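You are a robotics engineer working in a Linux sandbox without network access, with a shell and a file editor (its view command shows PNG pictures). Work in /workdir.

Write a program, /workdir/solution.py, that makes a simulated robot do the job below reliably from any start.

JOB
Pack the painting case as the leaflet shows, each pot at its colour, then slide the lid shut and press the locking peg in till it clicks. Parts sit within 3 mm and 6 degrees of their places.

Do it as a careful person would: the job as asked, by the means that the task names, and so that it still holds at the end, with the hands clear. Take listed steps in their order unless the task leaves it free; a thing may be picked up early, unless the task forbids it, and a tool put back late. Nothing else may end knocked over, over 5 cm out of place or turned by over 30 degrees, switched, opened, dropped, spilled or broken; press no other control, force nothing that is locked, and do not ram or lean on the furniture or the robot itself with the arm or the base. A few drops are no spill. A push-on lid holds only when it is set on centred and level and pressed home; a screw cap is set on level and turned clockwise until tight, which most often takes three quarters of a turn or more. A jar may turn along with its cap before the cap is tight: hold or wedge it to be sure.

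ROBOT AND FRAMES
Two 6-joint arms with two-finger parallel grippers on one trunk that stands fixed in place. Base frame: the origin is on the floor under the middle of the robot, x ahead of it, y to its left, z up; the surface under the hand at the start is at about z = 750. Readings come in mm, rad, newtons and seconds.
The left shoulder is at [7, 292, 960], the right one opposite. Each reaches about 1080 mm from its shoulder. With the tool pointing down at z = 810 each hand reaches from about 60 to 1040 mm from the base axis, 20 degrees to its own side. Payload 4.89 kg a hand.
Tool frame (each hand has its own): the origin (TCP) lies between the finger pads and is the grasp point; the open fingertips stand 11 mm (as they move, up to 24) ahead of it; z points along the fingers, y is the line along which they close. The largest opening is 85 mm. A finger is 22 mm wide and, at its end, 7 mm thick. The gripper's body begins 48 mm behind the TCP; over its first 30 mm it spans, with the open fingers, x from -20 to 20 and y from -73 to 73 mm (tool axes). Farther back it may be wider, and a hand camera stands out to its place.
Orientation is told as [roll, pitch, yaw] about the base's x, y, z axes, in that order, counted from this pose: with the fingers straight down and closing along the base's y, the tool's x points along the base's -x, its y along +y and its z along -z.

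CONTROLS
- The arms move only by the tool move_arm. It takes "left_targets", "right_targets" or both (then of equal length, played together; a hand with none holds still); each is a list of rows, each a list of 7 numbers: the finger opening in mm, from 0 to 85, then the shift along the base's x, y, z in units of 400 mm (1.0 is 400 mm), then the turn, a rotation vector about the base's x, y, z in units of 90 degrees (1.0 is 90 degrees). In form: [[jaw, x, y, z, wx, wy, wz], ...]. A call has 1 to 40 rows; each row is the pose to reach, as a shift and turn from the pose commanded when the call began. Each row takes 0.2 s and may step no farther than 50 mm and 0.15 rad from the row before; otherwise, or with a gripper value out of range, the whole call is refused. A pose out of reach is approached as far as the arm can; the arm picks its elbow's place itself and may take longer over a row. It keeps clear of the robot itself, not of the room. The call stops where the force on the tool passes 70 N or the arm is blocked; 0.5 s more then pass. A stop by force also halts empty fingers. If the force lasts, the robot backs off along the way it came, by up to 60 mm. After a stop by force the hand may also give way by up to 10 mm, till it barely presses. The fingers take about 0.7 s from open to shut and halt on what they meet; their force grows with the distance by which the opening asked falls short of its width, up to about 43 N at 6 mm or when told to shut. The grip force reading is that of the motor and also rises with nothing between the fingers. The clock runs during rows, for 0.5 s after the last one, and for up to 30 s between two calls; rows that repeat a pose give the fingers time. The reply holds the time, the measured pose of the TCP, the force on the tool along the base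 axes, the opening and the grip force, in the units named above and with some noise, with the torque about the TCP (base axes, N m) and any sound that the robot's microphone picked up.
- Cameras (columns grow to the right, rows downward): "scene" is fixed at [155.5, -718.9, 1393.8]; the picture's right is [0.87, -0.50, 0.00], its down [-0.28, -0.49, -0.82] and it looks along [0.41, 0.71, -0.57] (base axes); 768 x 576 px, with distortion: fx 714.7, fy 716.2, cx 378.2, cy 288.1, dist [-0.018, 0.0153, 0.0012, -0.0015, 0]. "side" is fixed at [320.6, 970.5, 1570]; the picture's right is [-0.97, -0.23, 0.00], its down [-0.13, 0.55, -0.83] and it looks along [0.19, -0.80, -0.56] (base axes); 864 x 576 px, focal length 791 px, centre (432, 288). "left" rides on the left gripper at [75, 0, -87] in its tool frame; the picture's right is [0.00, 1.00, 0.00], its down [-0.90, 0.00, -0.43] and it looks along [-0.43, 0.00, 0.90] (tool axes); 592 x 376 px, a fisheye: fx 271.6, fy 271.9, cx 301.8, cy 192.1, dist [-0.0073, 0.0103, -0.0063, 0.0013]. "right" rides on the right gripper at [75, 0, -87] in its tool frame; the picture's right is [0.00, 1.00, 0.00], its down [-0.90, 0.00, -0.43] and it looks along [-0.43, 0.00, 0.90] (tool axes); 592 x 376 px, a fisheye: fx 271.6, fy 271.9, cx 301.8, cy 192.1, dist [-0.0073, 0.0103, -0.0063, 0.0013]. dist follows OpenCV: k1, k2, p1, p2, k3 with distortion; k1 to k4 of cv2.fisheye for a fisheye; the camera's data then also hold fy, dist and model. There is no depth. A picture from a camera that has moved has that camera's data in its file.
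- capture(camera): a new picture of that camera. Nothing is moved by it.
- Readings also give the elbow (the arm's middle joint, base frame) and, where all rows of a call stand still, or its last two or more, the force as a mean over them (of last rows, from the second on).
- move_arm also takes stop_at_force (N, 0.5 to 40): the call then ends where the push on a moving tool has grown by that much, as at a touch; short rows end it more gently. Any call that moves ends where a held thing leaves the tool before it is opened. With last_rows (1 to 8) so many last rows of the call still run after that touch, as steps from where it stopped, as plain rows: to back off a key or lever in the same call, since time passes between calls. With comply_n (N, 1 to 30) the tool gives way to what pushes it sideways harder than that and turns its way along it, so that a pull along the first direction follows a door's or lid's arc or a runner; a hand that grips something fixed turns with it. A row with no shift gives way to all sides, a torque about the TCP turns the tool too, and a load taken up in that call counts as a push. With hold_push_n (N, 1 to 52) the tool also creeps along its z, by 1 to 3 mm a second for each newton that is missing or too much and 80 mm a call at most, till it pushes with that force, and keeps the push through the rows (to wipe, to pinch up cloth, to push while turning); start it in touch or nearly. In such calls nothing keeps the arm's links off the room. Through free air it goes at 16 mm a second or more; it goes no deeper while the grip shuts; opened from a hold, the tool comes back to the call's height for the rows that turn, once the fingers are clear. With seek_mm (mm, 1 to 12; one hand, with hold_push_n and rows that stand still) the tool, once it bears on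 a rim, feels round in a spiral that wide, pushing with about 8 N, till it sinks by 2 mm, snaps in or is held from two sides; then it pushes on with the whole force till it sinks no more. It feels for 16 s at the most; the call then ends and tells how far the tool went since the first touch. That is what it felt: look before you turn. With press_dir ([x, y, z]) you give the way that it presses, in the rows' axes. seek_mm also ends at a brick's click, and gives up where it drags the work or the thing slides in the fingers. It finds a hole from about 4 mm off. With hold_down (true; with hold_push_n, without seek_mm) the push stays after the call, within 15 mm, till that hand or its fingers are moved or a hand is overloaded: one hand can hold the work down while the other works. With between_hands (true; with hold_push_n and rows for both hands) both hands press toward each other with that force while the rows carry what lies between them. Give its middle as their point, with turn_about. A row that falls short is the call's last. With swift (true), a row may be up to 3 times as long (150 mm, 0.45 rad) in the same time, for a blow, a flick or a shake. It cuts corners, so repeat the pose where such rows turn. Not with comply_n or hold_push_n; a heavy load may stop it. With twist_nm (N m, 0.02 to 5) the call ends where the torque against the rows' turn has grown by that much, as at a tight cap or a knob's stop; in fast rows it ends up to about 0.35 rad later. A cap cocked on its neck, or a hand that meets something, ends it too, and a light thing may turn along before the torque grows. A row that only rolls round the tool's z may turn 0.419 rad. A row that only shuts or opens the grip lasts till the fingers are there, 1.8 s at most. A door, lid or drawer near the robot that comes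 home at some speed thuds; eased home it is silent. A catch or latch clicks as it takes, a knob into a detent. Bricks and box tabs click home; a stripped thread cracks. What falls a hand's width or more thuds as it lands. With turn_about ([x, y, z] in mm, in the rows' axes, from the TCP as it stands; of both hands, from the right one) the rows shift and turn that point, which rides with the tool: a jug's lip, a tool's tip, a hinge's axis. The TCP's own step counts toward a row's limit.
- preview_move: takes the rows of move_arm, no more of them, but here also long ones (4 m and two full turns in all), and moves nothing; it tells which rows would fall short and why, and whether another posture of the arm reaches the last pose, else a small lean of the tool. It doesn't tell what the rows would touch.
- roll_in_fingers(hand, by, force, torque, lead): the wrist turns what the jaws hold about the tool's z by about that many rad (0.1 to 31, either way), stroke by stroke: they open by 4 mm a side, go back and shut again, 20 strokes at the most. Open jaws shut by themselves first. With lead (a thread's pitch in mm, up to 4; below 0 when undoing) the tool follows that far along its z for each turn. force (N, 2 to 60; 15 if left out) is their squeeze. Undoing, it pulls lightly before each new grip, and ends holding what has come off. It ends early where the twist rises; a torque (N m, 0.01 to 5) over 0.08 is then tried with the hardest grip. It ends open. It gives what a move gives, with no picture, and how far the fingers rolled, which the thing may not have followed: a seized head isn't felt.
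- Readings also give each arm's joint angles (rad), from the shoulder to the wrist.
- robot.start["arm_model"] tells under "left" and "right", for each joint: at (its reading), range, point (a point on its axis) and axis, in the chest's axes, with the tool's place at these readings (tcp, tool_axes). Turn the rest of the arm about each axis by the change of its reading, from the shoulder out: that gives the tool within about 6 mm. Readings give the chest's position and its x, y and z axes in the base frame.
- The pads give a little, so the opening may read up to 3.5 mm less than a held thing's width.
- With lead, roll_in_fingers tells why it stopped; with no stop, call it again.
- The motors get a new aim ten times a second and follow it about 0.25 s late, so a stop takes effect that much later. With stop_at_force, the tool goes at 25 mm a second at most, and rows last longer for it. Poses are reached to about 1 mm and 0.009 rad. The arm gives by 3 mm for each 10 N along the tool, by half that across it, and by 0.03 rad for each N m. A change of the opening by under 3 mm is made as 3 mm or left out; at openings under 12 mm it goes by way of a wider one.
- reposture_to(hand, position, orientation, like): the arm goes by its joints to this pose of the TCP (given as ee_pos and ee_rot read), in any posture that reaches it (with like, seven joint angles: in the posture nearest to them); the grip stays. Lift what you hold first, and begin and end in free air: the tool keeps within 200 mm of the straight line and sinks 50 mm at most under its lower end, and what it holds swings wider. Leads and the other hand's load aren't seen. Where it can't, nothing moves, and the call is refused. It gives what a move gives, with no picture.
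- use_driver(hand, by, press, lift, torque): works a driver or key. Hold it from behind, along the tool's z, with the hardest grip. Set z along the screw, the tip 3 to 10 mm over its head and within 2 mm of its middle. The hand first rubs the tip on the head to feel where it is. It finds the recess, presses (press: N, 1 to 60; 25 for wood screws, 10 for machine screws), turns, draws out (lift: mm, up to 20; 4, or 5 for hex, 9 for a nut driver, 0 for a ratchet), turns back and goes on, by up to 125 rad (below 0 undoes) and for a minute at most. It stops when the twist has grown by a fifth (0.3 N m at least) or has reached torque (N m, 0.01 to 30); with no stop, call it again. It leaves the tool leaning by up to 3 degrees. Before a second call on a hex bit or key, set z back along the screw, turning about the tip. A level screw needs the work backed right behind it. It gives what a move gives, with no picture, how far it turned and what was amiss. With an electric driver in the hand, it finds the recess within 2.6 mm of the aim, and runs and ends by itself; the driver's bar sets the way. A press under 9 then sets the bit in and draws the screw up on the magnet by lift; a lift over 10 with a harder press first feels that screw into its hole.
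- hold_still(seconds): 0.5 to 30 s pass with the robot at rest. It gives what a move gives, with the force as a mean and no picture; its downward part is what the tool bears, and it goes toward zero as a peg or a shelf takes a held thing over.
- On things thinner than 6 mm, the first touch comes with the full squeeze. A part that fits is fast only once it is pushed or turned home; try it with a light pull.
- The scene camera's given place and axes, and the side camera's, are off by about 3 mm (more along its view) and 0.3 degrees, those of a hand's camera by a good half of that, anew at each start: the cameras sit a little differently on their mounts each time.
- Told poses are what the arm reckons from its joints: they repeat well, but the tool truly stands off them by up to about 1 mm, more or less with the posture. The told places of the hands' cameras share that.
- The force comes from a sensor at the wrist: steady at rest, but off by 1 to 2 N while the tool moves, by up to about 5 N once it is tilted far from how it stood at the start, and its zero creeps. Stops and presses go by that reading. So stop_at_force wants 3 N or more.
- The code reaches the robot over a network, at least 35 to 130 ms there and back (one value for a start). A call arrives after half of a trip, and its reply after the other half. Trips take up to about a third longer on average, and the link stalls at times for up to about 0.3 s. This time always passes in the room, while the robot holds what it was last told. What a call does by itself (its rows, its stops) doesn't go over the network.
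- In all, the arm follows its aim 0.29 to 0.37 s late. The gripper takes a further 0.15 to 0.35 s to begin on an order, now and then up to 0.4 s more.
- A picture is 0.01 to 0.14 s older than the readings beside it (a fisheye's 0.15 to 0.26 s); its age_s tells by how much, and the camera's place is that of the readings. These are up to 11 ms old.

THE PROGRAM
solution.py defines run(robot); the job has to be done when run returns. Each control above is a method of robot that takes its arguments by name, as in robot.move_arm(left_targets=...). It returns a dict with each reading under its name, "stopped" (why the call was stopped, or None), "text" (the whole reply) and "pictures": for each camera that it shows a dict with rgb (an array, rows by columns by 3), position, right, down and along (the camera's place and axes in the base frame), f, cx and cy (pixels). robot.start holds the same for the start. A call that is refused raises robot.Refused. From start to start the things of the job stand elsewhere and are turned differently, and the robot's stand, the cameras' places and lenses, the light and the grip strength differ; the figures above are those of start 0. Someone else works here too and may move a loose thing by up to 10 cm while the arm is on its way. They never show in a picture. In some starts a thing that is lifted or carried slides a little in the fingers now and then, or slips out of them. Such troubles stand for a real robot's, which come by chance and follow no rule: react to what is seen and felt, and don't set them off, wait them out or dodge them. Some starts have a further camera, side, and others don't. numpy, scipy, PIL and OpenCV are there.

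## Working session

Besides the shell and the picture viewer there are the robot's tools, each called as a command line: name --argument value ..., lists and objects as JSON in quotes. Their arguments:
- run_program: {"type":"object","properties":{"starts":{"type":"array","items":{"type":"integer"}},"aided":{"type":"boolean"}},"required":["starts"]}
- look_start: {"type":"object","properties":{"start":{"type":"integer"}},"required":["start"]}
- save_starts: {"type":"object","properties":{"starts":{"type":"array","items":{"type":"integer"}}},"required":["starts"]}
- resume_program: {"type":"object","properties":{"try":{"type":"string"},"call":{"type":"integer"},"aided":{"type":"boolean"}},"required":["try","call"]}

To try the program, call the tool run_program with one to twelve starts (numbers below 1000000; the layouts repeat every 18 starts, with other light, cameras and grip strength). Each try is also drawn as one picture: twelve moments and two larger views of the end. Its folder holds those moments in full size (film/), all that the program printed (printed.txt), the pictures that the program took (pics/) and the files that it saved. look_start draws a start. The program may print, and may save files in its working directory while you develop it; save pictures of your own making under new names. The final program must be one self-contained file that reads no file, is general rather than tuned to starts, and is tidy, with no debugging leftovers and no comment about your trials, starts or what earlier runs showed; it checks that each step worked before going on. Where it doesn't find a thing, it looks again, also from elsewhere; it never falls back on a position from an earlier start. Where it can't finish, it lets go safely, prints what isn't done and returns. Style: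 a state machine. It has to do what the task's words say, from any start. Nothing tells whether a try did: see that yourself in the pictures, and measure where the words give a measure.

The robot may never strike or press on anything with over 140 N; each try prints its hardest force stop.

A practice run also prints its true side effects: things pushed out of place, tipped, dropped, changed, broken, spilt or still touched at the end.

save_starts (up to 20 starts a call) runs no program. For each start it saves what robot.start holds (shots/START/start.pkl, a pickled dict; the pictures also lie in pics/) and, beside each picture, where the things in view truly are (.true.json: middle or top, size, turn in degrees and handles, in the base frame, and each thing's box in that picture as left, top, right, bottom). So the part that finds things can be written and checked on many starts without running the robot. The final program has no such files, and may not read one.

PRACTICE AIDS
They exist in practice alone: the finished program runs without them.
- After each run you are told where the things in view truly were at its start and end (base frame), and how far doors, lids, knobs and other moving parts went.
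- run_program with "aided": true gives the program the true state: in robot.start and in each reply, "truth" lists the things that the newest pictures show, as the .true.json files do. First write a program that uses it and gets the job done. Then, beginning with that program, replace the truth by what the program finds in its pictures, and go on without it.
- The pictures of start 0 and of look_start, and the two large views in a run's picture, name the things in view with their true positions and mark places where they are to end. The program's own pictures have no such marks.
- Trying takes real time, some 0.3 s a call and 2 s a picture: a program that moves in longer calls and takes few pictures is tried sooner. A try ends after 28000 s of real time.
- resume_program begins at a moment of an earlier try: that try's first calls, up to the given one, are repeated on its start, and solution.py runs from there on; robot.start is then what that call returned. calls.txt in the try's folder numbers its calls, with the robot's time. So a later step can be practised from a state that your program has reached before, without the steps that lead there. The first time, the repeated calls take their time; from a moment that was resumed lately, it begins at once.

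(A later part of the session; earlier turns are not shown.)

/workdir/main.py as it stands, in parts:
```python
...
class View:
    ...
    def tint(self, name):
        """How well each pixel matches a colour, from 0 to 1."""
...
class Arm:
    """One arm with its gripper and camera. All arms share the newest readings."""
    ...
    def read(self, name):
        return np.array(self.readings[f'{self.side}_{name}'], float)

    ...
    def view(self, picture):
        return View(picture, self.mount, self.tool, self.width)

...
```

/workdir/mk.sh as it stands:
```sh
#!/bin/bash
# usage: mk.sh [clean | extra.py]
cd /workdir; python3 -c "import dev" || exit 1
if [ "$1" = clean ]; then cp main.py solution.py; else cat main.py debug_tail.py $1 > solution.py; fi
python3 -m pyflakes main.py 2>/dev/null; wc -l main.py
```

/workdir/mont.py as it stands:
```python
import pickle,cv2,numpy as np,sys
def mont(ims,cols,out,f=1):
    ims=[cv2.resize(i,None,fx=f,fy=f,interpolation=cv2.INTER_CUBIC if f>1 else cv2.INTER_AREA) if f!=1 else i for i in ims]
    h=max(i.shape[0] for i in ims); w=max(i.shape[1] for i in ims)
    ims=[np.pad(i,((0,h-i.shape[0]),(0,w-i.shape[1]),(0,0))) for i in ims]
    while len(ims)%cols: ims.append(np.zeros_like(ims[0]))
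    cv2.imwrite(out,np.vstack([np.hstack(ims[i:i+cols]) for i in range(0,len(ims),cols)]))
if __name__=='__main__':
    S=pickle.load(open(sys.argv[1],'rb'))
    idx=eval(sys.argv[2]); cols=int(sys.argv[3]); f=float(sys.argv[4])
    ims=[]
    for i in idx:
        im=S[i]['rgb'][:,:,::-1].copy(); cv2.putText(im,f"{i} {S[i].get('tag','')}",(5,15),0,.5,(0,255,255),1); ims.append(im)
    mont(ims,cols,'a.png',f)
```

```bash
cd /workdir && cat src/i_job.py debug_tail.py dev.py
```

```text
# ---------------------------------------------------------------------------------------------
# The job. Each state is a method that returns the next state.
# ---------------------------------------------------------------------------------------------

MOST_TRIES = 7
GOOD_FIT = 0.5
OVERVIEWS = [(x, y, 1060) for y in (40, 300, -220) for x in (600, 480, 700)]
STATIONS = [(-75, 220), (-75, -240), (-75, 0), (-170, -240), (-170, 220), (-170, 0),
            (30, -260), (30, 240), (-75, -400), (-75, 400)]


class GiveUp(Exception):
    """The job can't be finished."""


class Job:
    def __init__(self, robot):
        self.robot = robot
        self.readings = dict(robot.start)
        self.left, self.right = (Arm(robot, side, self.readings) for side in ('left', 'right'))
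        self.arm = self.left
        self.case = None
        self.parts = []
        self.part = None
        self.sightings = {}     # for each tint, the poses of its loose parts as last seen
        self.whereabouts = None  # the pose of the part in work, as last seen
        self.grip = None        # the tool pose from which to grip it
        self.held = None        # its pose in the tool's axes

    def run(self):
        state = self.find_case
        while state:
            try:
                state = state()
            except (Setback, self.robot.Refused) as setback:
                print(f'{self.part.name if self.part else "case"}: {setback}')
                state = self.recover
            except GiveUp as reason:
                print(f'Stopping: {reason}')
                state = self.finish

    # What is known about the room ------------------------------------------------------------

    def at(self, x, y, z, yaw=0):
        """An upright tool pose in the case's axes."""
        return self.case @ upright_tool((x, y, z), yaw)

    def packed_solids(self):
        return [(part.kind.whole, self.case @ part.place) for part in self.parts if part.packed]

    def loose_solids(self, apart_from=None):
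        kinds = {part.tint: part.kind for part in self.parts}
        return [(kinds[tint].whole, frame) for tint, frames in self.sightings.items()
                for frame in frames if not (tint == self.part.tint and apart_from is not None
                                            and norm(frame[:3, 3] - apart_from[:3, 3]) < 15)]

    def surroundings(self, apart_from=None):
        return [(CASE, self.case), *self.packed_solids(), *self.loose_solids(apart_from)]

    def floor_under(self, point):
        """The height of what a thing at this point would rest on."""
        x, y, _ = carry(inverse(self.case), point)
        if abs(x) < 66 and abs(y) < 124:
            closed = any(part.packed and part.kind is LID for part in self.parts)
            return self.case[2, 3] + (43 if closed else 15)
        on_board = abs(x + 45) < 170 and abs(y - 4) < 380
        return self.case[2, 3] - (0 if on_board else BOARD_THICKNESS)

    def within_bounds(self, point):
        x, y, _ = carry(inverse(self.case), point)
        return -340 < x < 200 and abs(y) < 540

    def shares(self, view, tint):
        """Where the picture has a tint, apart from the hand, the wells and the packed parts."""
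        known = view.mask(view.hand, view.tool)
        for part in self.parts:
            if part.packed and (part.tint == tint or (tint == 'brass' and part.kind is POT)):
                known |= view.mask(part.kind.whole, self.case @ part.place)
            elif part.kind is POT and tint in (part.tint, 'brass'):
                known |= view.mask(RING, self.case @ part.place)
                if tint == 'brass':
                    for frame in self.sightings.get(part.tint, []):
                        known |= view.mask(POT.whole, frame)
        return cv2.GaussianBlur(view.tint(tint) * ~known, (0, 0), 1.0)

    def starts(self, view, kind, shares, pixels):
        """The most promising poses for a patch of colour, if it has a fitting size and place."""
        spots = view.on_plane(pixels, self.case[2, 3] + 10)
        middle = spots.mean(0)
        if not (self.within_bounds(middle) and 0.25 < norm(np.ptp(spots, axis=0)) / kind.length < 3):
            return []
        ranked = sorted(guesses(view, kind, shares, pixels, self.floor_under(middle)),
                        key=lambda guess: -guess[0])
        return [frame for merit, frame in ranked[:6] if merit > max(0.2, 0.7 * ranked[0][0])]

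    def scan(self, view):
        """Updates the sightings of all loose parts from a picture."""
        screens = [(CASE, self.case), *self.packed_solids()]
        loose = [part for part in self.parts if not part.packed]
        for tint, kind in {part.tint: part.kind for part in loose}.items():
            count = sum(part.tint == tint for part in loose)
            shares, found = self.shares(view, tint), []
            for pixels in itertools.islice(blobs(shares), 8):
                while len(pixels) >= 30 and len(found) < count:
                    starts = self.starts(view, kind, shares, pixels)
                    frame, quality = best_fit([view], kind, tint, starts[:3], screens)
                    if quality < GOOD_FIT:
                        break
                    found.append(frame)
                    explained = view.mask(kind.whole, frame)
                    shares[explained] = 0
                    pixels = pixels[~explained[pixels[:, 1], pixels[:, 0]]]
            unseen = [frame for frame in self.sightings.get(tint, [])
                      if not view.sees(carry(frame, kind.whole.edges[::7]), screens, 15).all()
                      and all(norm(frame[:2, 3] - new[:2, 3]) > 20 for new in found)]
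            self.sightings[tint] = (found + unseen)[:count]

    def sight_case(self, view, extra=()):
        """Follows the case, which has play on its board, and gives the fit's support."""
        case, share = fit_case(view, self.case, [*self.packed_solids(), *extra])
        if share > 0.6:
            self.case = case
        return share > 0.6

    # Moving about ----------------------------------------------------------------------------

    def other(self, arm):
        return self.right if arm is self.left else self.left

    def ceiling(self):
        """The height over which nothing stands."""
        return 8 + max(carry(frame, solid.corners)[:, 2].max() for solid, frame in
                       [(CASE, self.case), *self.packed_solids(), *self.loose_solids()])

    def lifted(self, tool, opening, load=None):
        """The tool pose raised, if need be, till the hand and its load clear everything."""
        points = hand_solid(opening).corners
        if load is not None:
            points = np.vstack([points, load])
        return shifted(tool, max(0, self.ceiling() - carry(tool, points)[:, 2].min()) * Z)

    def travel(self, arm, goal, opening=None, rest=3):
        """Up, across and down to a goal, with whatever the hand holds."""
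        laden = arm.gripped_width is not None
        load = carry(self.held, self.part.kind.whole.corners) if laden else None
        start, end = (self.lifted(tool, min(arm.width, 28), load) for tool in (arm.tool, goal))
        if start[2, 3] > arm.tool[2, 3] + 2:
            arm.reach(start, pace=12 if laden else 30)
        slow = laden and self.part.kind is LID
        arm.reach(end, goal, opening=opening, pace=25 if laden else 45,
                  twist=3.5 if slow else 8, rest=rest)

    def park(self, arm):
        spot = upright_tool(self.case[:3, 3] + (-60, 370 * arm.sign, 220), 0)
        if norm(spot[:3, 3] - arm.tool[:3, 3]) > 20:
            self.travel(arm, spot, WIDE_OPEN, rest=0)

    def work_at(self, point):
        """Takes the hand on the side of a point, and gets the other out of its way."""
        offset = point[1] - self.case[1, 3]
        if abs(offset) > 150:
            self.arm = self.left if offset > 0 else self.right
        self.park(self.other(self.arm))

    # States: getting to know the room --------------------------------------------------------

    def find_case(self):
        views = itertools.chain(
            (arm.view(self.robot.start['pictures'][arm.side]) for arm in (self.left, self.right)),
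            map(self.overview, OVERVIEWS))
        self.case = next((case for case in map(spot_case, views) if case is not None), None)
        if self.case is None:
            raise GiveUp('the case was not found')
        return self.calibrate

    def overview(self, position):
        arm = self.left if position[1] > 0 else self.right
        idle = self.other(arm)
        idle.move(upright_tool((550, 430 * idle.sign, 1060), 0))
        arm.move(upright_tool(position, 0), rest=3)
        return arm.look()

    def calibrate(self):
        """Each hand looks at the case from four sides, then over its half of the board."""
        for arm, station in ((self.right, STATIONS[1]), (self.left, STATIONS[0])):
            self.arm = arm
            self.park(self.other(arm))
            views = []
            for y, yaw, roll in ((-30, -90, 0), (0, 0, 22), (0, 0, -22), (50, 90, 0)):
                self.travel(arm, nudged(self.at(0, y, 105, yaw), [0, 0, 0, roll, 0, 0]), WIDE_OPEN)
                views.append(arm.look())
            self.case, share = calibrate(views, self.case)
            if share < 0.6:
                raise Setback('the case was not seen well')
            arm.mount.cast = board_cast(views[1], self.case)
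            self.parts = self.parts or leaflet_steps(well_colours(views[-1], self.case))
            self.part = self.parts[0]
            self.survey(station)
        return self.choose

    def survey(self, station):
        self.work_at(carry(self.case, (*station, 0)))
        self.travel(self.arm, self.at(*station, 215), WIDE_OPEN)
        self.scan(self.arm.look())

    # States: one part after the other --------------------------------------------------------

    def choose(self):
        self.part = next((part for part in self.parts if not part.packed), None)
        self.whereabouts = None
        return self.search if self.part else self.finish

    def search(self):
        """Goes by the latest sighting of the part, or looks round for it."""
        part = self.part
        part.tries += 1
        if part.tries > MOST_TRIES:
            raise GiveUp(f'the {part.name} could not be put in its place')
        last = (self.case @ part.place if self.whereabouts is None else self.whereabouts)[:3, 3]
        x, y, _ = carry(inverse(self.case), last)
        stations = sorted(STATIONS, key=lambda station: norm(np.subtract(station, (x - 30, y))))
        if self.whereabouts is not None:
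            stations.insert(0, (np.clip(x, -170, 30), np.clip(y, -400, 400)))
        for station in stations:
            if self.sightings.get(part.tint):
                break
            self.survey(station)
        if not self.sightings.get(part.tint):
            raise GiveUp(f'the {part.name} was not found')
        self.whereabouts = min(self.sightings[part.tint],
                               key=lambda frame: norm(frame[:3, 3] - last))
        return self.locate

    def plan_grip(self):
        """The grip on the part with room for the fingers and the least turn of the wrist."""
        part, frame = self.part, self.whereabouts
        obstacles = self.surroundings(frame)
        opening = part.handling.width + part.handling.spare

        def merit(tool):
            set_down = self.seat(inverse(tool) @ frame)
            swing = abs(lean_and_yaw(set_down)[3] - part.yaws[0])
            detour = abs(lean_and_yaw(tool)[3] - part.yaws[0])
            return min(clearance(tool, opening, obstacles), 6) - swing / 200 - detour / 900

        grips = [tool for tool in direct_grips(part, frame) if abs(lean_and_yaw(tool)[3]) < YAW_LIMIT]
        if not grips:
            raise GiveUp(f'the {part.name} lies so that it cannot be gripped')
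        return max(grips, key=merit), opening

    def locate(self):
        """Looks at the part from aside and from right above its grip."""
        part = self.part
        self.work_at(self.whereabouts[:3, 3])
        arm, views = self.arm, []
        for _ in range(4):
            self.grip, opening = self.plan_grip()
            hover = self.lifted(shifted(self.grip, 45 * Z), opening)
            if len(views) > 1 and norm(difference(hover, arm.tool)) < 16:
                return self.grasp
            if not views:
                aside = hover[:3, 1] * np.sign(hover[:3, 1] @ (self.case[:3, 3] - hover[:3, 3]) + 1e-6)
                hover, opening = shifted(hover, 55 * aside + 35 * Z), WIDE_OPEN
            self.travel(arm, hover, opening)
            views.append(arm.look())
            if len(views) == 1:
                self.scan(views[0])
            self.measure(views)
        return self.grasp

    def measure(self, views):
        """Finds the part near where it was last seen, in all views at once."""
        part, last = self.part, self.whereabouts
        starts = [last]
        for view in views[-2:]:
            shares, pixel = self.shares(view, part.tint), view.project(last[:3, 3])
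            patches = sorted(blobs(shares), key=lambda pixels: norm(pixels - pixel).min())
            for pixels in patches[:1]:
                starts += self.starts(view, part.kind, shares, pixels)
        screens = self.surroundings(last)
        frame, quality = best_fit(views, part.kind, part.tint, starts, screens)
        others = [seen for seen in self.sightings[part.tint]
                  if min(norm(seen[:3, 3] - near[:3, 3]) for near in (last, frame)) > 15]
        if quality < GOOD_FIT:
            self.sightings[part.tint] = others
            raise Setback('it is not where it was last seen')
        self.whereabouts, self.sightings[part.tint] = frame, [frame, *others]

    def grasp(self):
        arm, part = self.arm, self.part
        if self.in_place(self.whereabouts):
            return self.note_packed
        gap = self.whereabouts[2, 3] - self.grip[2, 3] + finger_reach(arm.opening)
        arm.reach(self.lifted(shifted(self.grip, (20 - gap) * Z), arm.opening), pace=25)
        if arm.move(self.grip, pace=5, stop_at_force=5):
            raise Setback('the fingers met something on their way down')
        arm.settle(self.grip, np.zeros(3))
        self.held = inverse(arm.tool) @ self.whereabouts
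        self.held[1, 3] = 0
        arm.move(opening=0)
        if abs(arm.width - part.handling.width + 0.4) > 1.6:
            raise Setback('the fingers did not close on it')
        arm.gripped_width = arm.width
        self.sightings[part.tint] = self.sightings[part.tint][1:]
        return self.slide_lid if part.kind is LID else self.align

    def seat(self, held):
        """The tool pose that holds the part in its place."""
        part = self.part
        goal, options = self.case @ part.place, []
        lean = turn(Y, -np.sign(part.place[0, 3]) * 9) if part.kind is CANDLE else np.eye(3)
        for yaw in part.yaws:
            wanted = self.case @ pose(rotation=lean) @ upright_tool((0, 0, 0), yaw)
            tool = equivalent(part.kind, goal, wanted @ held) @ inverse(held)
            options.append((norm(difference(tool, wanted)[3:]), tool))
        return min(options, key=lambda option: option[0])[1]

    def inspect(self):
        """Looks whether the part has slid in the fingers, and gives the picture."""
        arm, part = self.arm, self.part
        view = arm.look()
        fits = [fit_part([view], part.kind, part.tint, view.tool @ self.held, spread,
                         reaches=reaches, axes=view.tool[:3, :3])
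                for spread, reaches in (((0.3, 0.3, 0.1, 0.1, 0.1, 0.5), (3,)),
                                        ((5, 0.5, 5, 0.5, 8, 1), (16, 8, 4)))]
        slid = fits[1][1] > fits[0][1] + 0.08 or part.kind is LID
        frame, quality = fits[slid]
        if quality > 0.35:
            self.held = inverse(view.tool) @ frame
        return view

    def align(self):
        arm, part = self.arm, self.part
        load = carry(self.held, part.kind.whole.corners)
        spot = shifted(self.seat(self.held), self.case[:3, :2] @ part.handling.inspect)
        self.travel(arm, self.lifted(spot, arm.width, load))
        view = self.inspect()
        self.sight_case(view, [(part.kind.whole, view.tool @ self.held)])
        return self.insert

    def insert(self):
        """Lowers the part by feel; where it lands beside its seat, tries a little aside."""
        arm, part = self.arm, self.part
        seat, foot = self.seat(self.held), self.held[:3, 3]
        entry = part.handling.depth + 3
        self.travel(arm, shifted(seat, entry * Z), rest=0)
        for shift in [(0, 0), *part.handling.search]:
            goal = shifted(seat, self.case[:3, :2] @ shift)
            arm.settle(shifted(goal, entry * Z), foot)
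            arm.move(shifted(goal, -2.5 * Z), pace=3, stop_at_force=4)
            height = arm.tool[2, 3] - seat[2, 3]
            if height < (9 if part.kind is PEG else 2):
                return self.press_peg if part.kind is PEG else self.release
            entry = min(height + 3, part.handling.depth + 3)
            arm.move(shifted(arm.tool, 3 * Z))
        raise Setback('it did not go into its place')

    def slide_lid(self):
        """Lays the lid's nose between the rails and slides it along the grooves."""
        arm = self.arm
        nose = np.array([0, 121, -2])

        def tool(y, lift, dip):
            lid = nudged(self.part.place, [0, y, lift, 0, 0, 0])
            grip = carry(lid, self.part.handling.grip) * (1, 1, 0) + lid[2, 3] * Z
            pitched = pose(grip, turn(X, -dip)) @ pose(-grip) @ lid
            return self.case @ pitched @ inverse(self.held)

        self.travel(arm, tool(-237, 18, 0))
        self.inspect()
        arm.settle(tool(-237, 5, 0), carry(self.held, nose))
        arm.move(tool(-237, 1.2, 0.8), pace=2, twist=0.5)
        arm.move(tool(-190, 1.2, 0.8), pace=4, stop_at_force=4)
        if not self.readings['stopped']:
            for y in (-120, -50, 4):
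                if arm.move(tool(y, 0.5, 0), pace=5, stop_at_force=5):
                    break
        if carry(inverse(self.case), carry(arm.tool, self.held[:3, 3]))[1] < -8:
            raise GiveUp('the lid did not slide shut')
        return self.release

    def press_peg(self):
        self.arm.move(shifted(self.arm.tool, -20 * Z), pace=1.5, stop_at_force=32)
        return self.release

    def release(self):
        arm = self.arm
        self.whereabouts = arm.tool @ self.held
        arm.gripped_width = None
        arm.move(opening=max(13, arm.width + 7))
        arm.reach(self.lifted(shifted(arm.tool, 35 * Z), arm.width), pace=20)
        return self.check

    def in_place(self, frame):
        distance, angle = deviation(self.part.kind, frame, self.case @ self.part.place)
        return distance < 2 and angle < 4

    def check(self):
        arm, part = self.arm, self.part
        x, y, _ = part.place[:3, 3]
        self.travel(arm, self.at(x * 0.5, -60 if part.kind is LID else y + 15, 100, part.yaws[0]),
                    WIDE_OPEN)
        view = arm.look()
        self.sight_case(view, [(part.kind.whole, self.case @ part.place)])
        frame, quality = fit_part([view], part.kind, part.tint, self.case @ part.place,
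                                  (3, 3, 0.3, 0.3, 0.3, 2), self.surroundings(), (5, 3))
        self.whereabouts = frame
        if quality > GOOD_FIT and self.in_place(frame):
            return self.note_packed
        raise Setback('it does not sit in its place')

    def note_packed(self):
        self.part.packed = True
        self.sightings[self.part.tint] = [frame for frame in self.sightings[self.part.tint]
                                          if norm(frame[:3, 3] - self.whereabouts[:3, 3]) > 15]
        return self.choose

    # States: trouble and the end -------------------------------------------------------------

    def recover(self):
        arm = self.arm
        if arm.gripped_width is not None:
            raise GiveUp('still held')
        if arm.opening == 0:
            self.whereabouts = arm.tool @ self.held
            arm.move(opening=arm.width + 14)
        return self.search

    def finish(self):
        for arm in (self.arm, self.other(self.arm)):
            arm.gripped_width = None
            arm.move(opening=min(WIDE_OPEN, arm.width + 8))
            if self.case is not None:
                self.park(arm)
        missing = [part.name for part in self.parts if not part.packed]
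        print(f'Not in place: {", ".join(missing)}' if missing or not self.parts
              else 'The case is packed, shut and locked.')


def run(robot):
    Job(robot).run()


# ======================= development recorder (not part of the final program) =======================
import pickle as _pk, traceback as _tb, time as _time
np.set_printoptions(precision=2, suppress=True, linewidth=170)
_LOG = []
def _log(*a): _LOG.append(' '.join(str(x) for x in a))
class _Rec:
    def __init__(s, robot):
        s.r = robot; s.calls = []; s.start = robot.start; s.Refused = robot.Refused; s.job = None; s.truth = robot.start.get('truth')
    def __getattr__(s, name):
        f = getattr(s.r, name)
        def g(**kw):
            try: r = f(**kw)
            except s.Refused as e:
                s.calls.append((name, kw, str(e))); _log('   REFUSED', e); raise
            s.calls.append((name, kw, dict(r))); n = len(s.calls)
            if r.get('truth'): s.truth = r['truth']
            if name == 'capture': _log(f'  #{n} capture', kw['camera'])
            elif name == 'preview_move': _log(f'  #{n} preview', r['text'][:300])
            else:
                side = kw.get('hand') or ('left' if 'left_targets' in kw else 'right'); rows = kw.get(side + '_targets', [])
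                c = s.job.case[:3, 3] if s.job.case is not None else 0
                extra = [l[:150] for l in r['text'].split('\n') if l and not l.startswith(('left_', 'right_', 'chest', 'clock', 'left joints', 'right joints', 'stopped'))]
                _log(f"  #{n} {r['clock']} {side[0]}{len(rows)} p{np.array(r[side+'_ee_pos'])-c} r{np.degrees(r[side+'_ee_rot'])} F{r[side+'_force']} T{r[side+'_torque']} w{r[side+'_width']}",
                     {k: v for k, v in kw.items() if 'targets' not in k} or '', (r['stopped'] or '')[:45], extra or '')
            return r
        return g
def _rel(job, f):
    f = inverse(job.case) @ f; return f'{f[:3, 3]} z{f[:3, 2]} x{f[:3, 0]}'
def _instrument(job, rec):
    g = globals()
    def wrap(name, show):
        f = g.get('_o_' + name) or g[name]; g['_o_' + name] = f
        def w(*a, **k):
            r = f(*a, **k); show(r, *a, **k); return r
        g[name] = w
    def who(): return [f.name for f in _tb.extract_stack()[-5:-2]]
    def s_fit(r, views, kind, tint, guess, *a, **k):
        w = who()
        if 'best_fit' not in w and '<genexpr>' not in w:
            ax = k.get('axes', np.eye(3)); d = difference(r[0], guess); _log('    fit', tint, round(r[1], 2), ax.T @ d[:3], ax.T @ d[3:])
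            _FITS.append((len(rec.calls), w[-1], views, kind, tint, r[0], r[1]))
    def s_best(r, views, kind, tint, starts, screens):
        if r[0] is not None:
            _log('    best', tint, len(views), len(starts), round(r[1], 2), _rel(job, r[0])); _FITS.append((len(rec.calls), who()[-1], list(views), kind, tint, r[0], r[1]))
    wrap('fit_part', s_fit); wrap('best_fit', s_best)
    wrap('fit_case', lambda r, v, guess, *a, **k: _log('    case', round(r[1], 2), difference(r[0], guess)[[0, 1, 2, 5]]) if 'calibrate' not in who() else None)
    wrap('calibrate', lambda r, views, *a, **k: _log('    calib', round(r[1], 2), r[0][:3, 3], views[0].mount.error))
    for name in STATES:
        def mk(name, f):
            def w():
                o = ''
                if job.part and rec.truth and name in ('release', 'check', 'align', 'recover', 'note_packed', 'hand_over', 'search'):
                    ts = [t for t in rec.truth if t['name'].endswith(job.part.kind.name) and (job.part.kind is not POT or t['name'].startswith(job.part.tint))]
                    if ts:
                        t = min(ts, key=lambda t: norm(np.array(t['centre']) - job.arm.tool[:3, 3])); o = f"truth {np.array(t['centre']) - job.case[:3, 3]} {t['yaw']} {t['tilt']}"
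                _log('>', name, job.part.name if job.part else '', o); return f()
            return w
        if hasattr(job, name): setattr(job, name, mk(name, getattr(job, name)))
STATES = 'find_case calibrate choose search locate grasp align insert slide_lid carry_lid press_peg release check note_packed recover finish hand_over put_down review'.split()
_FITS = []
def run(robot, save=True):
    rec = _Rec(robot); job = rec.job = Job(rec); _instrument(job, rec); t = _time.process_time()
    import builtins
    globals()['print'] = lambda *a: (_log('!!', *a), builtins.print(len(rec.calls), *a))
    try:
        if '_prepare' in globals(): _prepare(job)
        job.run()
    except Exception: _log(_tb.format_exc()); builtins.print(_tb.format_exc()[-900:])
    finally:
        if save:
            _pk.dump((dict(robot.start), rec.calls), open('rec.pkl', 'wb')); open('log.txt', 'w').write('\n'.join(_LOG) + '\n')
        builtins.print('calls', len(rec.calls), 'cpu', round(_time.process_time() - t))
    return job
import sys,glob,pickle,numpy as np,cv2,importlib,types,os
def build(out='main.py'):
    s=''.join(open(f).read() for f in sorted(glob.glob('/workdir/src/*.py'))); open('/workdir/'+out,'w').write(s.rstrip('\n')+'\n')
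build()
from main import *
import main
from mont import mont
def old(run): return pickle.load(open(f'/workdir/runs/{run}/shots.pkl','rb'))
def tool_of(s): return pose(s['tcp'],Rotation.from_euler('xyz',s['rot']).as_matrix()@np.diag([-1,1,-1]))
def oview(s,M): return View(s,M[s['cam']],tool_of(s),s['width'])
def truth(s,name,near=None):
    c=[t for t in s['truth'] if t['name']==name]
    if near is not None: c.sort(key=lambda t:norm(np.array(t['centre'])-near))
    return c[0] if c else None
def tcase(s):
    t=truth(s,'painting case'); return pose(np.array(t['centre'])-[0,0,24],turn(Z,t['yaw']+90))
def canvas(v,f=2): return cv2.resize(v.rgb[:,:,::-1].astype(np.uint8),None,fx=f,fy=f,interpolation=cv2.INTER_CUBIC)
def dots(im,px,col,f=2,r=1):
    for p in px: cv2.circle(im,tuple(np.rint(((p+.5)*f-.5)*8).astype(int)),int(r*8),col,-1,cv2.LINE_AA,3)
def label(im,t): cv2.putText(im,t,(5,18),0,.6,(0,255,255),2)
np.set_printoptions(precision=2,suppress=True,linewidth=170)
KIND={'rib':RIB,'pot':POT,'candle':CANDLE,'brush':BRUSH,'lid':LID,'peg':PEG}; SOL={k:v.whole for k,v in KIND.items()}
def tpose(t):
    k=t['name'].split()[-1]; c=np.array(t['centre'])
    if k in('pot','peg'): return pose(c) if t['tilt']<3 else None
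    if k=='rib': return pose(c,turn(Z,t['yaw']+90)) if t['tilt']<3 else None
    if k=='lid': return pose(c-[0,0,8],turn(Z,t['yaw']+90)) if t['tilt']<2 else None
    if k in('candle','brush'): return pose(c,turn(X,-90))

def tint_of(name): 
    k=name.split()[-1]; return name.split()[0] if k=='pot' else {'rib':'brown','candle':'white','brush':'purple','lid':'pink','peg':'brass'}[k]
def draw(im,v,kind,tint,frame,screens=(),f=2):
    m=outline_matches(v,kind,tint,frame,screens,2,True); e,w=match_errors(v,frame,m); px=v.project(carry(frame,m[0]))
    dots(im,px[w<.3],(255,0,0),f,.8); dots(im,px[(np.abs(e)<.7)&(w>=.3)],(0,255,0),f,.8); dots(im,px[(np.abs(e)>=.7)&(w>=.3)],(0,0,255),f,.8); return px
def crop(im,px,f=2,size=(300,300)):
    c=(px.min(0)+px.max(0))/2*f; r=max((px.max(0)-px.min(0)).max()*f/2+20,50); k=size[0]/2/r
    return cv2.warpAffine(im,np.array([[k,0,size[0]/2-k*c[0]],[0,k,size[1]/2-k*c[1]]]),size,flags=cv2.INTER_LINEAR)

CAST={'006_start0':([.98,1,1.02],[.99,1,1.01]),'006_start4':([1,1,.99],[.94,1,1.06]),'006_start16':([.97,1,1.03],[.97,.99,1.04]),'006_start19':([1.06,.99,.95],[.99,1,1.01])}
def omounts(run):
    MM=pickle.load(open('/workdir/mounts.pkl','rb')); M={k:Mount() for k in MM[run]}
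    for k in M: M[k].error=MM[run][k][0]; M[k].cast=np.array(CAST[run][k=='right'])
    return M
```

```bash
cd /workdir && ./mk.sh && ls runs | tail
```

```text
1319 main.py
002_start5
003_start16
004_start5
005_start5
006_start0
006_start16
006_start19
006_start4
```

run_program --starts '[0,1,2,3]' --aided true

```text
start 0: the program ran to its end; ended at 61 s after 30 calls; force stops 0; side effects: none; picture: runs/007_start0/film.png
truly, at the start (base frame, mm): notched rib middle [680.0, 125.0, 772.0], turned -90.0 degrees; notched rib middle [680.0, 175.0, 772.0], turned -90.0 degrees; blank candle middle [497.0, 179.0, 778.0], turned 0.0 degrees; blank candle middle [549.0, 179.0, 778.0], turned 0.0 degrees; kit brush middle [736.0, -314.0, 777.0], turned -180.0 degrees; red paint pot middle [556.0, -358.0, 774.0], turned 57.0 degrees; green paint pot middle [607.0, -299.0, 774.0], turned 102.0 degrees; blue paint pot middle [657.0, -366.0, 774.0], turned 55.0 degrees; yellow paint pot middle [568.0, -241.0, 774.0], turned -89.0 degrees; sliding lid middle [520.0, -83.0, 777.0], turned -90.0 degrees; locking peg middle [485.0, -259.0, 775.0], turned 177.0 degrees; painting case middle [665.0, -69.0, 783.0], turned -90.0 degrees; case kit board middle [620.0, -65.0, 764.0], turned -90.0 degrees; case leaflet middle [945.0, -114.0, 883.0], turned -99.0 degrees
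truly, at the end (base frame, mm): notched rib middle [680.0, 125.0, 772.0], turned -90.0 degrees; notched rib middle [680.0, 175.0, 772.0], turned -90.0 degrees; blank candle middle [497.0, 179.0, 778.0], turned 0.0 degrees; blank candle middle [549.0, 179.0, 778.0], turned 0.0 degrees; kit brush middle [736.0, -314.0, 777.0], turned -180.0 degrees; red paint pot middle [556.0, -358.0, 774.0], turned 57.0 degrees; green paint pot middle [607.0, -299.0, 774.0], turned 102.0 degrees; blue paint pot middle [657.0, -366.0, 774.0], turned 55.0 degrees; yellow paint pot middle [568.0, -241.0, 774.0], turned -89.0 degrees; sliding lid middle [520.0, -83.0, 777.0], turned -90.0 degrees; locking peg middle [485.0, -259.0, 775.0], turned 177.0 degrees; painting case middle [665.0, -69.0, 783.0], turned -90.0 degrees; case kit board middle [620.0, -65.0, 764.0], turned -90.0 degrees; tea towel middle [871.0, 550.0, 753.0], its own corners [[985.0, 717.0, 751.0], [981.0, 716.0, 753.0], [982.0, 709.0, 754.0], [982.0, 704.0, 756.0]], 26% lying open
27 rib: it is not where it was last seen
27 Stopping: the rib lies so that it cannot be gripped
30 Not in place: rib, rib, blue pot, red pot, yellow pot, green pot, candle, candle, brush, lid, peg
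calls 30 cpu 5

start 1: the program ran to its end; ended at 48 s after 25 calls; force stops 0; side effects: none; picture: runs/007_start1/film.png
truly, at the start (base frame, mm): notched rib middle [580.0, 175.0, 772.0], turned -90.0 degrees; notched rib middle [580.0, 225.0, 772.0], turned -90.0 degrees; blank candle middle [397.0, 229.0, 778.0], turned 0.0 degrees; blank candle middle [449.0, 229.0, 778.0], turned 0.0 degrees; kit brush middle [636.0, -264.0, 777.0], turned -180.0 degrees; red paint pot middle [458.0, -283.0, 774.0], turned -175.0 degrees; green paint pot middle [545.0, -199.0, 774.0], turned 111.0 degrees; blue paint pot middle [550.0, -296.0, 774.0], turned -38.0 degrees; yellow paint pot middle [432.0, -180.0, 774.0], turned -107.0 degrees; sliding lid middle [389.0, 23.0, 777.0], turned -84.0 degrees; locking peg middle [365.0, -206.0, 775.0], turned 57.0 degrees; painting case middle [565.0, -19.0, 783.0], turned -90.0 degrees; case kit board middle [520.0, -15.0, 764.0], turned -90.0 degrees; case leaflet middle [811.0, -94.0, 883.0], turned -88.0 degrees
truly, at the end (base frame, mm): notched rib middle [580.0, 175.0, 772.0], turned -90.0 degrees; notched rib middle [580.0, 225.0, 772.0], turned -90.0 degrees; blank candle middle [397.0, 229.0, 778.0], turned 0.0 degrees; blank candle middle [449.0, 229.0, 778.0], turned 0.0 degrees; kit brush middle [636.0, -264.0, 777.0], turned -180.0 degrees; red paint pot middle [458.0, -283.0, 774.0], turned -175.0 degrees; green paint pot middle [545.0, -199.0, 774.0], turned 111.0 degrees; blue paint pot middle [550.0, -296.0, 774.0], turned -38.0 degrees; yellow paint pot middle [432.0, -180.0, 774.0], turned -107.0 degrees; sliding lid middle [389.0, 23.0, 777.0], turned -84.0 degrees;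 locking peg middle [365.0, -206.0, 775.0], turned 57.0 degrees; painting case middle [565.0, -19.0, 783.0], turned -90.0 degrees; case kit board middle [520.0, -15.0, 764.0], turned -90.0 degrees; tea towel middle [771.0, 600.0, 753.0], its own corners [[885.0, 767.0, 751.0], [881.0, 765.0, 753.0], [882.0, 759.0, 754.0], [882.0, 754.0, 756.0]], 26% lying open; case leaflet middle [811.0, -94.0, 883.0], turned -88.0 degrees
22 Stopping: the rib lies so that it cannot be gripped
25 Not in place: rib, rib, blue pot, red pot, yellow pot, green pot, candle, candle, brush, lid, peg
calls 25 cpu 3

start 2: the program ran to its end; ended at 58 s after 29 calls; force stops 0; side effects: none; picture: runs/007_start2/film.png
truly, at the start (base frame, mm): notched rib middle [580.0, 125.0, 772.0], turned -90.0 degrees; notched rib middle [580.0, 175.0, 772.0], turned -90.0 degrees; blank candle middle [397.0, 179.0, 778.0], turned 0.0 degrees; blank candle middle [449.0, 179.0, 778.0], turned 0.0 degrees; kit brush middle [636.0, -314.0, 777.0], turned -180.0 degrees; red paint pot middle [546.0, -410.0, 774.0], turned 34.0 degrees; green paint pot middle [597.0, -257.0, 774.0], turned 46.0 degrees; blue paint pot middle [585.0, -334.0, 774.0], turned -12.0 degrees; yellow paint pot middle [533.0, -291.0, 774.0], turned 77.0 degrees; sliding lid middle [420.0, -83.0, 777.0], turned -90.0 degrees; locking peg middle [454.0, -316.0, 775.0], turned 39.0 degrees; painting case middle [565.0, -69.0, 783.0], turned -90.0 degrees; case kit board middle [520.0, -65.0, 764.0], turned -90.0 degrees; case leaflet middle [849.0, -52.0, 883.0], turned -80.0 degrees; lantern hood middle [820.0, 150.0, 1435.0], turned -90.0 degrees
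truly, at the end (base frame, mm): notched rib middle [580.0, 125.0, 772.0], turned -90.0 degrees; notched rib middle [580.0, 175.0, 772.0], turned -90.0 degrees; blank candle middle [397.0, 179.0, 778.0], turned 0.0 degrees; blank candle middle [449.0, 179.0, 778.0], turned 0.0 degrees; kit brush middle [636.0, -314.0, 777.0], turned -180.0 degrees; red paint pot middle [546.0, -410.0, 774.0], turned 34.0 degrees; green paint pot middle [597.0, -257.0, 774.0], turned 46.0 degrees; blue paint pot middle [585.0, -334.0, 774.0], turned -12.0 degrees; yellow paint pot middle [533.0, -291.0, 774.0], turned 77.0 degrees; sliding lid middle [420.0, -83.0, 777.0], turned -90.0 degrees; locking peg middle [454.0, -316.0, 775.0], turned 39.0 degrees; painting case middle [565.0, -69.0, 783.0], turned -90.0 degrees; case kit board middle [520.0, -65.0, 764.0], turned -90.0 degrees; tea towel middle [771.0, 550.0, 753.0], its own corners [[885.0, 717.0, 751.0], [881.0, 715.0, 753.0], [882.0, 709.0, 754.0], [882.0, 704.0, 756.0]], 26% lying open
26 Stopping: the rib lies so that it cannot be gripped
29 Not in place: rib, rib, blue pot, red pot, yellow pot, green pot, candle, candle, brush, lid, peg
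calls 29 cpu 6

start 3: the program ran to its end; ended at 62 s after 30 calls; force stops 0; side effects: none; picture: runs/007_start3/film.png
truly, at the start (base frame, mm): notched rib middle [730.0, 175.0, 772.0], turned -90.0 degrees; notched rib middle [730.0, 225.0, 772.0], turned -90.0 degrees; blank candle middle [547.0, 229.0, 778.0], turned 0.0 degrees; blank candle middle [599.0, 229.0, 778.0], turned 0.0 degrees; kit brush middle [785.0, -264.0, 777.0], turned 180.0 degrees; red paint pot middle [656.0, -291.0, 774.0], turned 165.0 degrees; green paint pot middle [698.0, -180.0, 774.0], turned 142.0 degrees; blue paint pot middle [715.0, -275.0, 774.0], turned -90.0 degrees; yellow paint pot middle [647.0, -246.0, 774.0], turned 98.0 degrees; sliding lid middle [570.0, -33.0, 777.0], turned -90.0 degrees; locking peg middle [586.0, -186.0, 775.0], turned 17.0 degrees; case kit board middle [670.0, -15.0, 764.0], turned -90.0 degrees; painting case middle [715.0, -19.0, 783.0], turned -90.0 degrees
truly, at the end (base frame, mm): notched rib middle [730.0, 175.0, 772.0], turned -90.0 degrees; notched rib middle [730.0, 225.0, 772.0], turned -90.0 degrees; blank candle middle [547.0, 229.0, 778.0], turned 0.0 degrees; blank candle middle [599.0, 229.0, 778.0], turned 0.0 degrees; kit brush middle [785.0, -264.0, 777.0], turned 180.0 degrees; red paint pot middle [656.0, -291.0, 774.0], turned 165.0 degrees; green paint pot middle [698.0, -180.0, 774.0], turned 142.0 degrees; blue paint pot middle [715.0, -275.0, 774.0], turned -90.0 degrees; yellow paint pot middle [647.0, -246.0, 774.0], turned 98.0 degrees; sliding lid middle [570.0, -33.0, 777.0], turned -90.0 degrees; locking peg middle [586.0, -186.0, 775.0], turned 17.0 degrees; painting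 case middle [715.0, -19.0, 783.0], turned -90.0 degrees; case kit board middle [670.0, -15.0, 764.0], turned -90.0 degrees; tea towel middle [922.0, 600.0, 753.0], its own corners [[1036.0, 767.0, 751.0], [1031.0, 765.0, 753.0], [1032.0, 758.0, 754.0], [1032.0, 754.0, 756.0]], 26% lying open
27 Stopping: the rib lies so that it cannot be gripped
30 Not in place: rib, rib, blue pot, red pot, yellow pot, green pot, candle, candle, brush, lid, peg
calls 30 cpu 5
```

```bash
cd /workdir && cat runs/007_start0/log.txt | cut -c1-220; grep -v '  #' runs/007_start1/log.txt | cut -c1-200
```

```text
> find_case  
    case 0.25 [ 1.08 -0.55 -0.02 -1.41]
    case 0.76 [-1.05 -0.99  0.24 -0.09]
> calibrate  
  #1 2.5 l7 p[-60.63 369.74 219.96] r[-0.11  0.    0.  ] F[-0.5, -0.5, 0.9] T[0.06, -0.08, -0.01] w85.1   
  #2 6.3 r16 p[  0.27 -30.06 104.86] r[ -0.11   0.11 -90.01] F[-0.2, -0.2, 0.3] T[0.02, -0.04, 0.0] w85.1   
  #3 capture right
  #4 10.3 r16 p[  0.07  -0.16 104.76] r[22.06 -0.11 -0.23] F[0.4, -1.6, 0.5] T[0.17, 0.06, 0.02] w85.1   
  #5 capture right
  #6 13.0 r10 p[ -0.03  -0.06 105.26] r[-22.12   0.     0.11] F[-1.0, 1.1, -0.5] T[-0.17, -0.14, 0.04] w85.1   
  #7 capture right
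  #8 16.9 r16 p[  0.07  51.04 105.06] r[ 0.29  0.   90.07] F[-0.4, -0.3, 0.6] T[0.04, -0.07, -0.01] w85.1   
  #9 capture right
    calib 1.0 [663.61 -68.6  760.07] [ 1.54  0.25 -0.24  0.06 -0.08  0.37]
  #10 21.3 r16 p[ -76.11 -240.7   214.33] r[-0.17  0.    0.11] F[-0.4, 0.4, 0.0] T[-0.07, -0.06, 0.0] w85.1   
  #11 capture right
    best brown 1 3 0.73 [-69.67 -52.43  38.25] z[-0.01 -0.08  1.  ] x[ 0.02 -1.   -0.08]
    best brown 1 3 0.67 [-66.94  44.37  12.61] z[ 0.03 -0.   -1.  ] x[ 0.  1. -0.]
    best blue 1 3 0.92 [  -4.42 -298.34    9.17] z[-0.02  0.02  1.  ] x[ 0.99 -0.11  0.02]
    best red 1 2 0.91 [-108.18 -289.33   14.58] z[-0.03  0.03  1.  ] x[1.   0.02 0.03]
    best yellow 1 2 0.89 [ -95.93 -171.25   12.5 ] z[-0.02 -0.02  1.  ] x[0.99 0.11 0.02]
    best green 1 2 0.86 [ -55.28 -229.89    7.82] z[-0.    0.01  1.  ] x[ 1.   -0.03  0.  ]
    best white 1 2 0.0 [104.58  72.27  15.  ] z[-0.01  1.    0.  ] x[-0.  0. -1.]
    best white 1 2 0.0 [-114.23  257.56   15.01] z[0.03 1.   0.  ] x[-0.  0. -1.]
    best white 1 2 0.0 [-168.46  229.87   15.01] z[-0.05 -1.   -0.  ] x[-0.  0. -1.]
    best purple 1 2 0.72 [  75.67 -245.87   12.01] z[-0.  1.  0.] x[ 0.  0. -1.]
    best pink 1 1 0.92 [-144.65  -13.05    9.86] z[ 0. -0.  1.] x[ 1.  0. -0.]
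    best brass 1 3 0.56 [ 28.32 204.15   7.13] z[ 0.93  0.38 -0.01] x[-0.01 -0.   -1.  ]
  #12 23.8 r4 p[ -60.01 -369.8   220.73] r[ 0.11 -0.11 -0.34] F[0.0, 0.5, 0.1] T[-0.07, 0.0, -0.01] w85.1   
  #13 27.7 l16 p[ -0.11 -29.7  104.83] r[  0.    0.  -90.3] F[-0.2, 0.3, -0.4] T[-0.04, -0.05, 0.01] w85.1   
  #14 capture left
  #15 31.6 l16 p[  0.39   0.   105.03] r[21.77 -0.11  0.11] F[-0.8, 0.4, 1.1] T[-0.09, -0.14, -0.06] w85.1   
  #16 capture left
  #17 34.3 l10 p[  0.09  -0.1  105.33] r[-21.89   0.    -0.29] F[-0.5, -0.7, -0.6] T[0.08, -0.12, 0.02] w85.1   
  #18 capture left
  #19 38.3 l16 p[ -0.41  49.9  104.83] r[ 0.29  0.   89.73] F[0.0, 0.0, 0.2] T[0.02, -0.03, -0.02] w85.1   
  #20 capture left
    calib 1.0 [665.1  -68.58 758.76] [ 0.72  0.69  0.42  0.01  0.13 -0.23]
  #21 42.6 l16 p[-75.4  219.88 214.84] r[-0.29  0.11  0.52] F[-0.5, -0.1, -0.7] T[0.01, -0.09, -0.05] w85.1   
  #22 capture left
    best brown 1 3 0.75 [-70.4   -3.71  39.09] z[-0.03  0.12  0.99] x[ 0.04  0.99 -0.12]
    best brown 1 3 0.62 [-73.04  88.29  47.79] z[ 0.03 -0.07 -1.  ] x[ 0.02  1.   -0.07]
    best blue 1 3 0.0 [-272.95 -136.04    4.5 ] z[0. 1. 0.] x[-0.  0. -1.]
    best red 1 3 0.0 [-107.99 -295.43   13.48] z[-0. -1. -0.] x[-0.  0. -1.]
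    best yellow 1 3 0.95 [ -96.59 -172.6    17.08] z[ 0.15 -0.99  0.01] x[ 0.   -0.01 -1.  ]
    best green 1 3 0.92 [ -57.76 -235.21   11.99] z[ 0.19 -0.98  0.  ] x[-0. -0. -1.]
    best white 1 2 0.92 [-167.45  247.72   18.55] z[-0.    1.    0.01] x[-0.02  0.01 -1.  ]
    best white 1 2 0.89 [-115.5   247.84   19.23] z[-0.  1.  0.] x[ 0.  0. -1.]
    best purple 1 2 0.86 [  82.32 -271.14    4.76] z[-0.01  1.    0.01] x[ 0.    0.01 -1.  ]
    best pink 1 2 0.91 [-144.91  -14.55    9.74] z[-0.01 -0.    1.  ] x[1.   0.   0.01]
    best brass 1 3 0.35 [-16.36  51.78  24.31] z[-1.   -0.07 -0.01] x[ 0.01 -0.   -1.  ]
    best brass 1 3 0.48 [-57.18  71.57  22.71] z[-0.6 -0.8 -0. ] x[ 0.  0. -1.]
    best brass 1 3 0.67 [61.92 -0.53 16.18] z[0. 0. 1.] x[ 1.  0. -0.]
> choose rib 
> search rib truth [ 14.9  243.58  13.24] -90.0 0
> locate rib 
  #23 47.3 l15 p[-16.4   -2.82 140.34] r[-1.49  6.93 87.78] F[-0.1, 0.2, -0.1] T[-0.03, -0.03, -0.03] w85.1   
  #24 capture left
    best brown 1 3 0.65 [-230.54  -17.46    2.94] z[-1.   -0.01  0.05] x[ 0.01 -1.    0.01]
    best brown 1 3 0.49 [-239.31 -111.84   -7.33] z[-1.    0.03  0.04] x[-0.03 -1.   -0.03]
    best brown 1 3 0.81 [ 15.29 195.7   11.53] z[-0.   -0.02  1.  ] x[ 1.   -0.01  0.  ]
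    best yellow 1 2 0.0 [-105.33 -170.2    13.49] z[ 1. -0. -0.] x[-0.  0. -1.]
    best white 1 2 0.0 [86.45 -5.84 14.55] z[ 0.05 -1.    0.  ] x[ 0. -0. -1.]
    best white 1 1 0.82 [-115.37  244.29   20.51] z[-0.02  1.   -0.03] x[ 0.   -0.03 -1.  ]
    best white 1 1 0.01 [ 69.32 -92.58  15.05] z[ 0.04  1.   -0.  ] x[-0. -0. -1.]
    best pink 1 2 0.84 [-145.76  -13.89    9.58] z[-0.02  0.    1.  ] x[1.   0.   0.02]
    best brass 1 3 0.53 [  7.78 186.91  17.74] z[-0.95  0.31 -0.02] x[ 0.02 -0.01 -1.  ]
    best brown 1 7 0.55 [-72.59  -0.21  36.65] z[0.25 0.12 0.96] x[-0.03  0.99 -0.12]
  #25 53.3 l20 p[-60.5    1.38 105.54] r[-14.67  -1.66 -65.78] F[0.0, -1.1, 0.8] T[0.15, -0.05, -0.05] w21.6   
  #26 55.3 l7 p[-67.1    2.28 100.54] r[-15.13  -6.99 -87.89] F[-0.4, -1.3, 0.8] T[0.18, -0.11, -0.07] w21.6   
  #27 capture left
    best brown 2 7 0.48 [-136.81  -88.27   20.82] z[-0.38 -0.13 -0.91] x[-0.07  0.99 -0.12]
!! rib: it is not where it was last seen
> recover rib truth [ 14.9  193.58  13.24] -90.0 0
> search rib truth [ 14.9  193.58  13.24] -90.0 0
> locate rib 
!! Stopping: the rib lies so that it cannot be gripped
> finish rib 
  #28 57.2 l1 p[-67.1    2.18 100.54] r[-15.13  -6.99 -87.89] F[-0.3, -0.9, 1.2] T[0.12, -0.1, -0.06] w29.6   
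  #29 60.5 l13 p[-60.2  368.98 219.74] r[-0.11  0.   -0.17] F[-0.6, -1.0, 0.4] T[0.12, -0.12, -0.02] w85.1   
  #30 61.4 r1 p[ -61.3  -369.92  221.94] r[ 0.   -0.11 -0.34] F[0.3, 0.2, -0.1] T[-0.04, 0.04, 0.01] w85.1   
!! Not in place: rib, rib, blue pot, red pot, yellow pot, green pot, candle, candle, brush, lid, peg
> find_case  
    case 0.0 [ 0.44 -6.88 -0.    0.48]
    case 1.0 [-1.   -5.52  0.08 -0.61]
> calibrate  
    calib 1.0 [565.94 -18.92 760.05] [-0.38 -0.52  1.94 -0.18 -0.1  -0.  ]
    best brown 1 3 0.84 [ 19.65 257.63   4.11] z[-0.01 -0.03  1.  ] x[ 1.   -0.04  0.01]
    best brown 1 3 0.78 [ 16.81 199.17  10.06] z[-0.    0.03  1.  ] x[ 1.   -0.02  0.  ]
    best blue 1 3 0.92 [ -12.16 -278.06    8.89] z[-0.02  0.02  1.  ] x[1.   0.08 0.02]
    best red 1 2 0.91 [-105.28 -264.69   10.02] z[-0.08  0.02  1.  ] x[1.   0.01 0.08]
    best yellow 1 2 0.9 [-133.14 -160.54   13.51] z[ 0.01 -0.03  1.  ] x[ 1.   0.1 -0. ]
    best green 1 3 0.9 [ -15.48 -178.25    5.  ] z[-0.02  0.01  1.  ] x[1.   0.02 0.02]
    best white 1 2 0.0 [-114.7   257.3    14.99] z[ 0.04  1.   -0.  ] x[-0. -0. -1.]
    best white 1 2 0.0 [-171.26  220.53   14.99] z[-0.08 -1.    0.  ] x[-0. -0. -1.]
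    best purple 1 2 0.69 [  74.45 -245.75   12.94] z[-0.03  1.    0.04] x[-0.    0.04 -1.  ]
    best pink 1 1 0.89 [-176.28   43.78    7.92] z[-0.    0.01  1.  ] x[0.99 0.1  0.  ]
    best brass 1 2 0.67 [-202.28 -185.1     3.71] z[0.   0.01 1.  ] x[ 1.   -0.01 -0.  ]
    calib 0.98 [565.   -18.86 758.72] [ 0.72  1.47 -0.18 -0.08  0.28 -0.21]
    best brown 1 3 0.75 [ 16.05 193.84  10.96] z[ 0.02 -0.01 -1.  ] x[-1.    0.   -0.02]
    best brown 1 3 0.75 [ 16.88 244.38  10.48] z[ 0.01  0.01 -1.  ] x[-1.   -0.   -0.01]
    best blue 1 3 0.0 [-272.78 -139.      4.52] z[ 0.  1. -0.] x[-0. -0. -1.]
    best red 1 3 0.0 [-106.03 -261.79   15.52] z[0. 0. 1.] x[ 1. -0. -0.]
    best yellow 1 3 0.98 [-132.14 -163.89   13.65] z[ 0.06 -1.   -0.  ] x[ 0.  0. -1.]
    best green 1 3 0.94 [ -14.91 -194.44    3.66] z[-0.    0.02  1.  ] x[ 1.   -0.08  0.  ]
    best white 1 2 0.92 [-167.37  247.84   19.13] z[-0.  1. -0.] x[-0.02 -0.01 -1.  ]
    best white 1 2 0.92 [-115.47  247.72   18.79] z[-0.    1.    0.01] x[ 0.    0.01 -1.  ]
    best purple 1 2 0.85 [  83.44 -271.11    3.04] z[-0.03  1.    0.03] x[ 0.    0.03 -1.  ]
    best pink 1 1 0.86 [-175.58   41.75    8.38] z[0.01 0.   1.  ] x[ 0.99  0.11 -0.01]
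    best brass 1 3 0.59 [60.53 -0.53 16.14] z[0.01 0.01 1.  ] x[ 1.    0.02 -0.01]
> choose rib 
> search rib truth [ 15.   243.86  13.28] -90.0 0
> locate rib 
!! Stopping: the rib lies so that it cannot be gripped
> finish rib 
!! Not in place: rib, rib, blue pot, red pot, yellow pot, green pot, candle, candle, brush, lid, peg
```

```bash
cd /workdir && cat > replay.py <<'EOF'
"""offline replay of a recorded run (as long as the calls have the same kind)"""
import sys,pickle,types,numpy as np
import dev
from dev import *
class End(BaseException): pass
class Fake:
    class Refused(Exception): pass
    def __init__(s,run,upto=None):
        s.start,s.calls=pickle.load(open(f'/workdir/runs/{run}/rec.pkl','rb')); s.i=0; s.upto=upto or len(s.calls)
    def __getattr__(s,name):
        def g(**kw):
            if s.i>=s.upto: raise End()
            n,k,r=s.calls[s.i]
            if n!=name or set(k)!=set(kw): print('diverged at',s.i+1,name,n); raise End()
            s.i+=1
            if isinstance(r,str): raise s.Refused(r)
            return r
        return g
def replay(run,upto=None,extra=''):
    g={'__name__':'sol'}; m=types.ModuleType('sol'); sys.modules['sol']=m
    exec(open('/workdir/main.py').read()+open('/workdir/debug_tail.py').read()+extra,m.__dict__)
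    holder={}
    m._prepare=lambda job: holder.update(job=job)
    try: m.run(Fake(run,upto),save=False)
    except End: pass
    return m,holder['job']
def views_of(run,mounts=None):
    """all captures of a run as (call number, View, truth)"""
    start,calls=pickle.load(open(f'/workdir/runs/{run}/rec.pkl','rb')); rd=dict(start); out=[]
    arms={s:Arm(None,s,rd) for s in('left','right')}
    if mounts:
        for s in arms: arms[s].mount=mounts[s]
    for i,(n,k,r) in enumerate(calls):
        if isinstance(r,str): continue
        if n=='capture':
            if k['camera'] in arms: out.append((i+1,k['camera'],arms[k['camera']].view(r['pictures'][k['camera']]),r.get('truth')))
        else: rd.update(r)
    return out
EOF
cat > v1.py <<'EOF'
from replay import *
run=sys.argv[1]; ns=[int(a) for a in sys.argv[3:]]; tint=sys.argv[2]
m,job=replay(run,22)
vs=views_of(run,{'left':job.left.mount,'right':job.right.mount})
ims=[]
for n,s,v,t in vs:
    if n in ns:
        a=v.rgb[:,:,::-1].astype(np.uint8); b=a.copy()
        for tn,c in zip(tint.split(','),[(0,255,0),(255,0,255),(255,255,0)]): b[v.tint(tn)>.5]=c
        ims.append(np.hstack([a,b]))
cv2.imwrite('a.png',np.vstack(ims))
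EOF
python3 v1.py 007_start0 brown,brass 11 22 24
```

```text
calls 22 cpu 4
```

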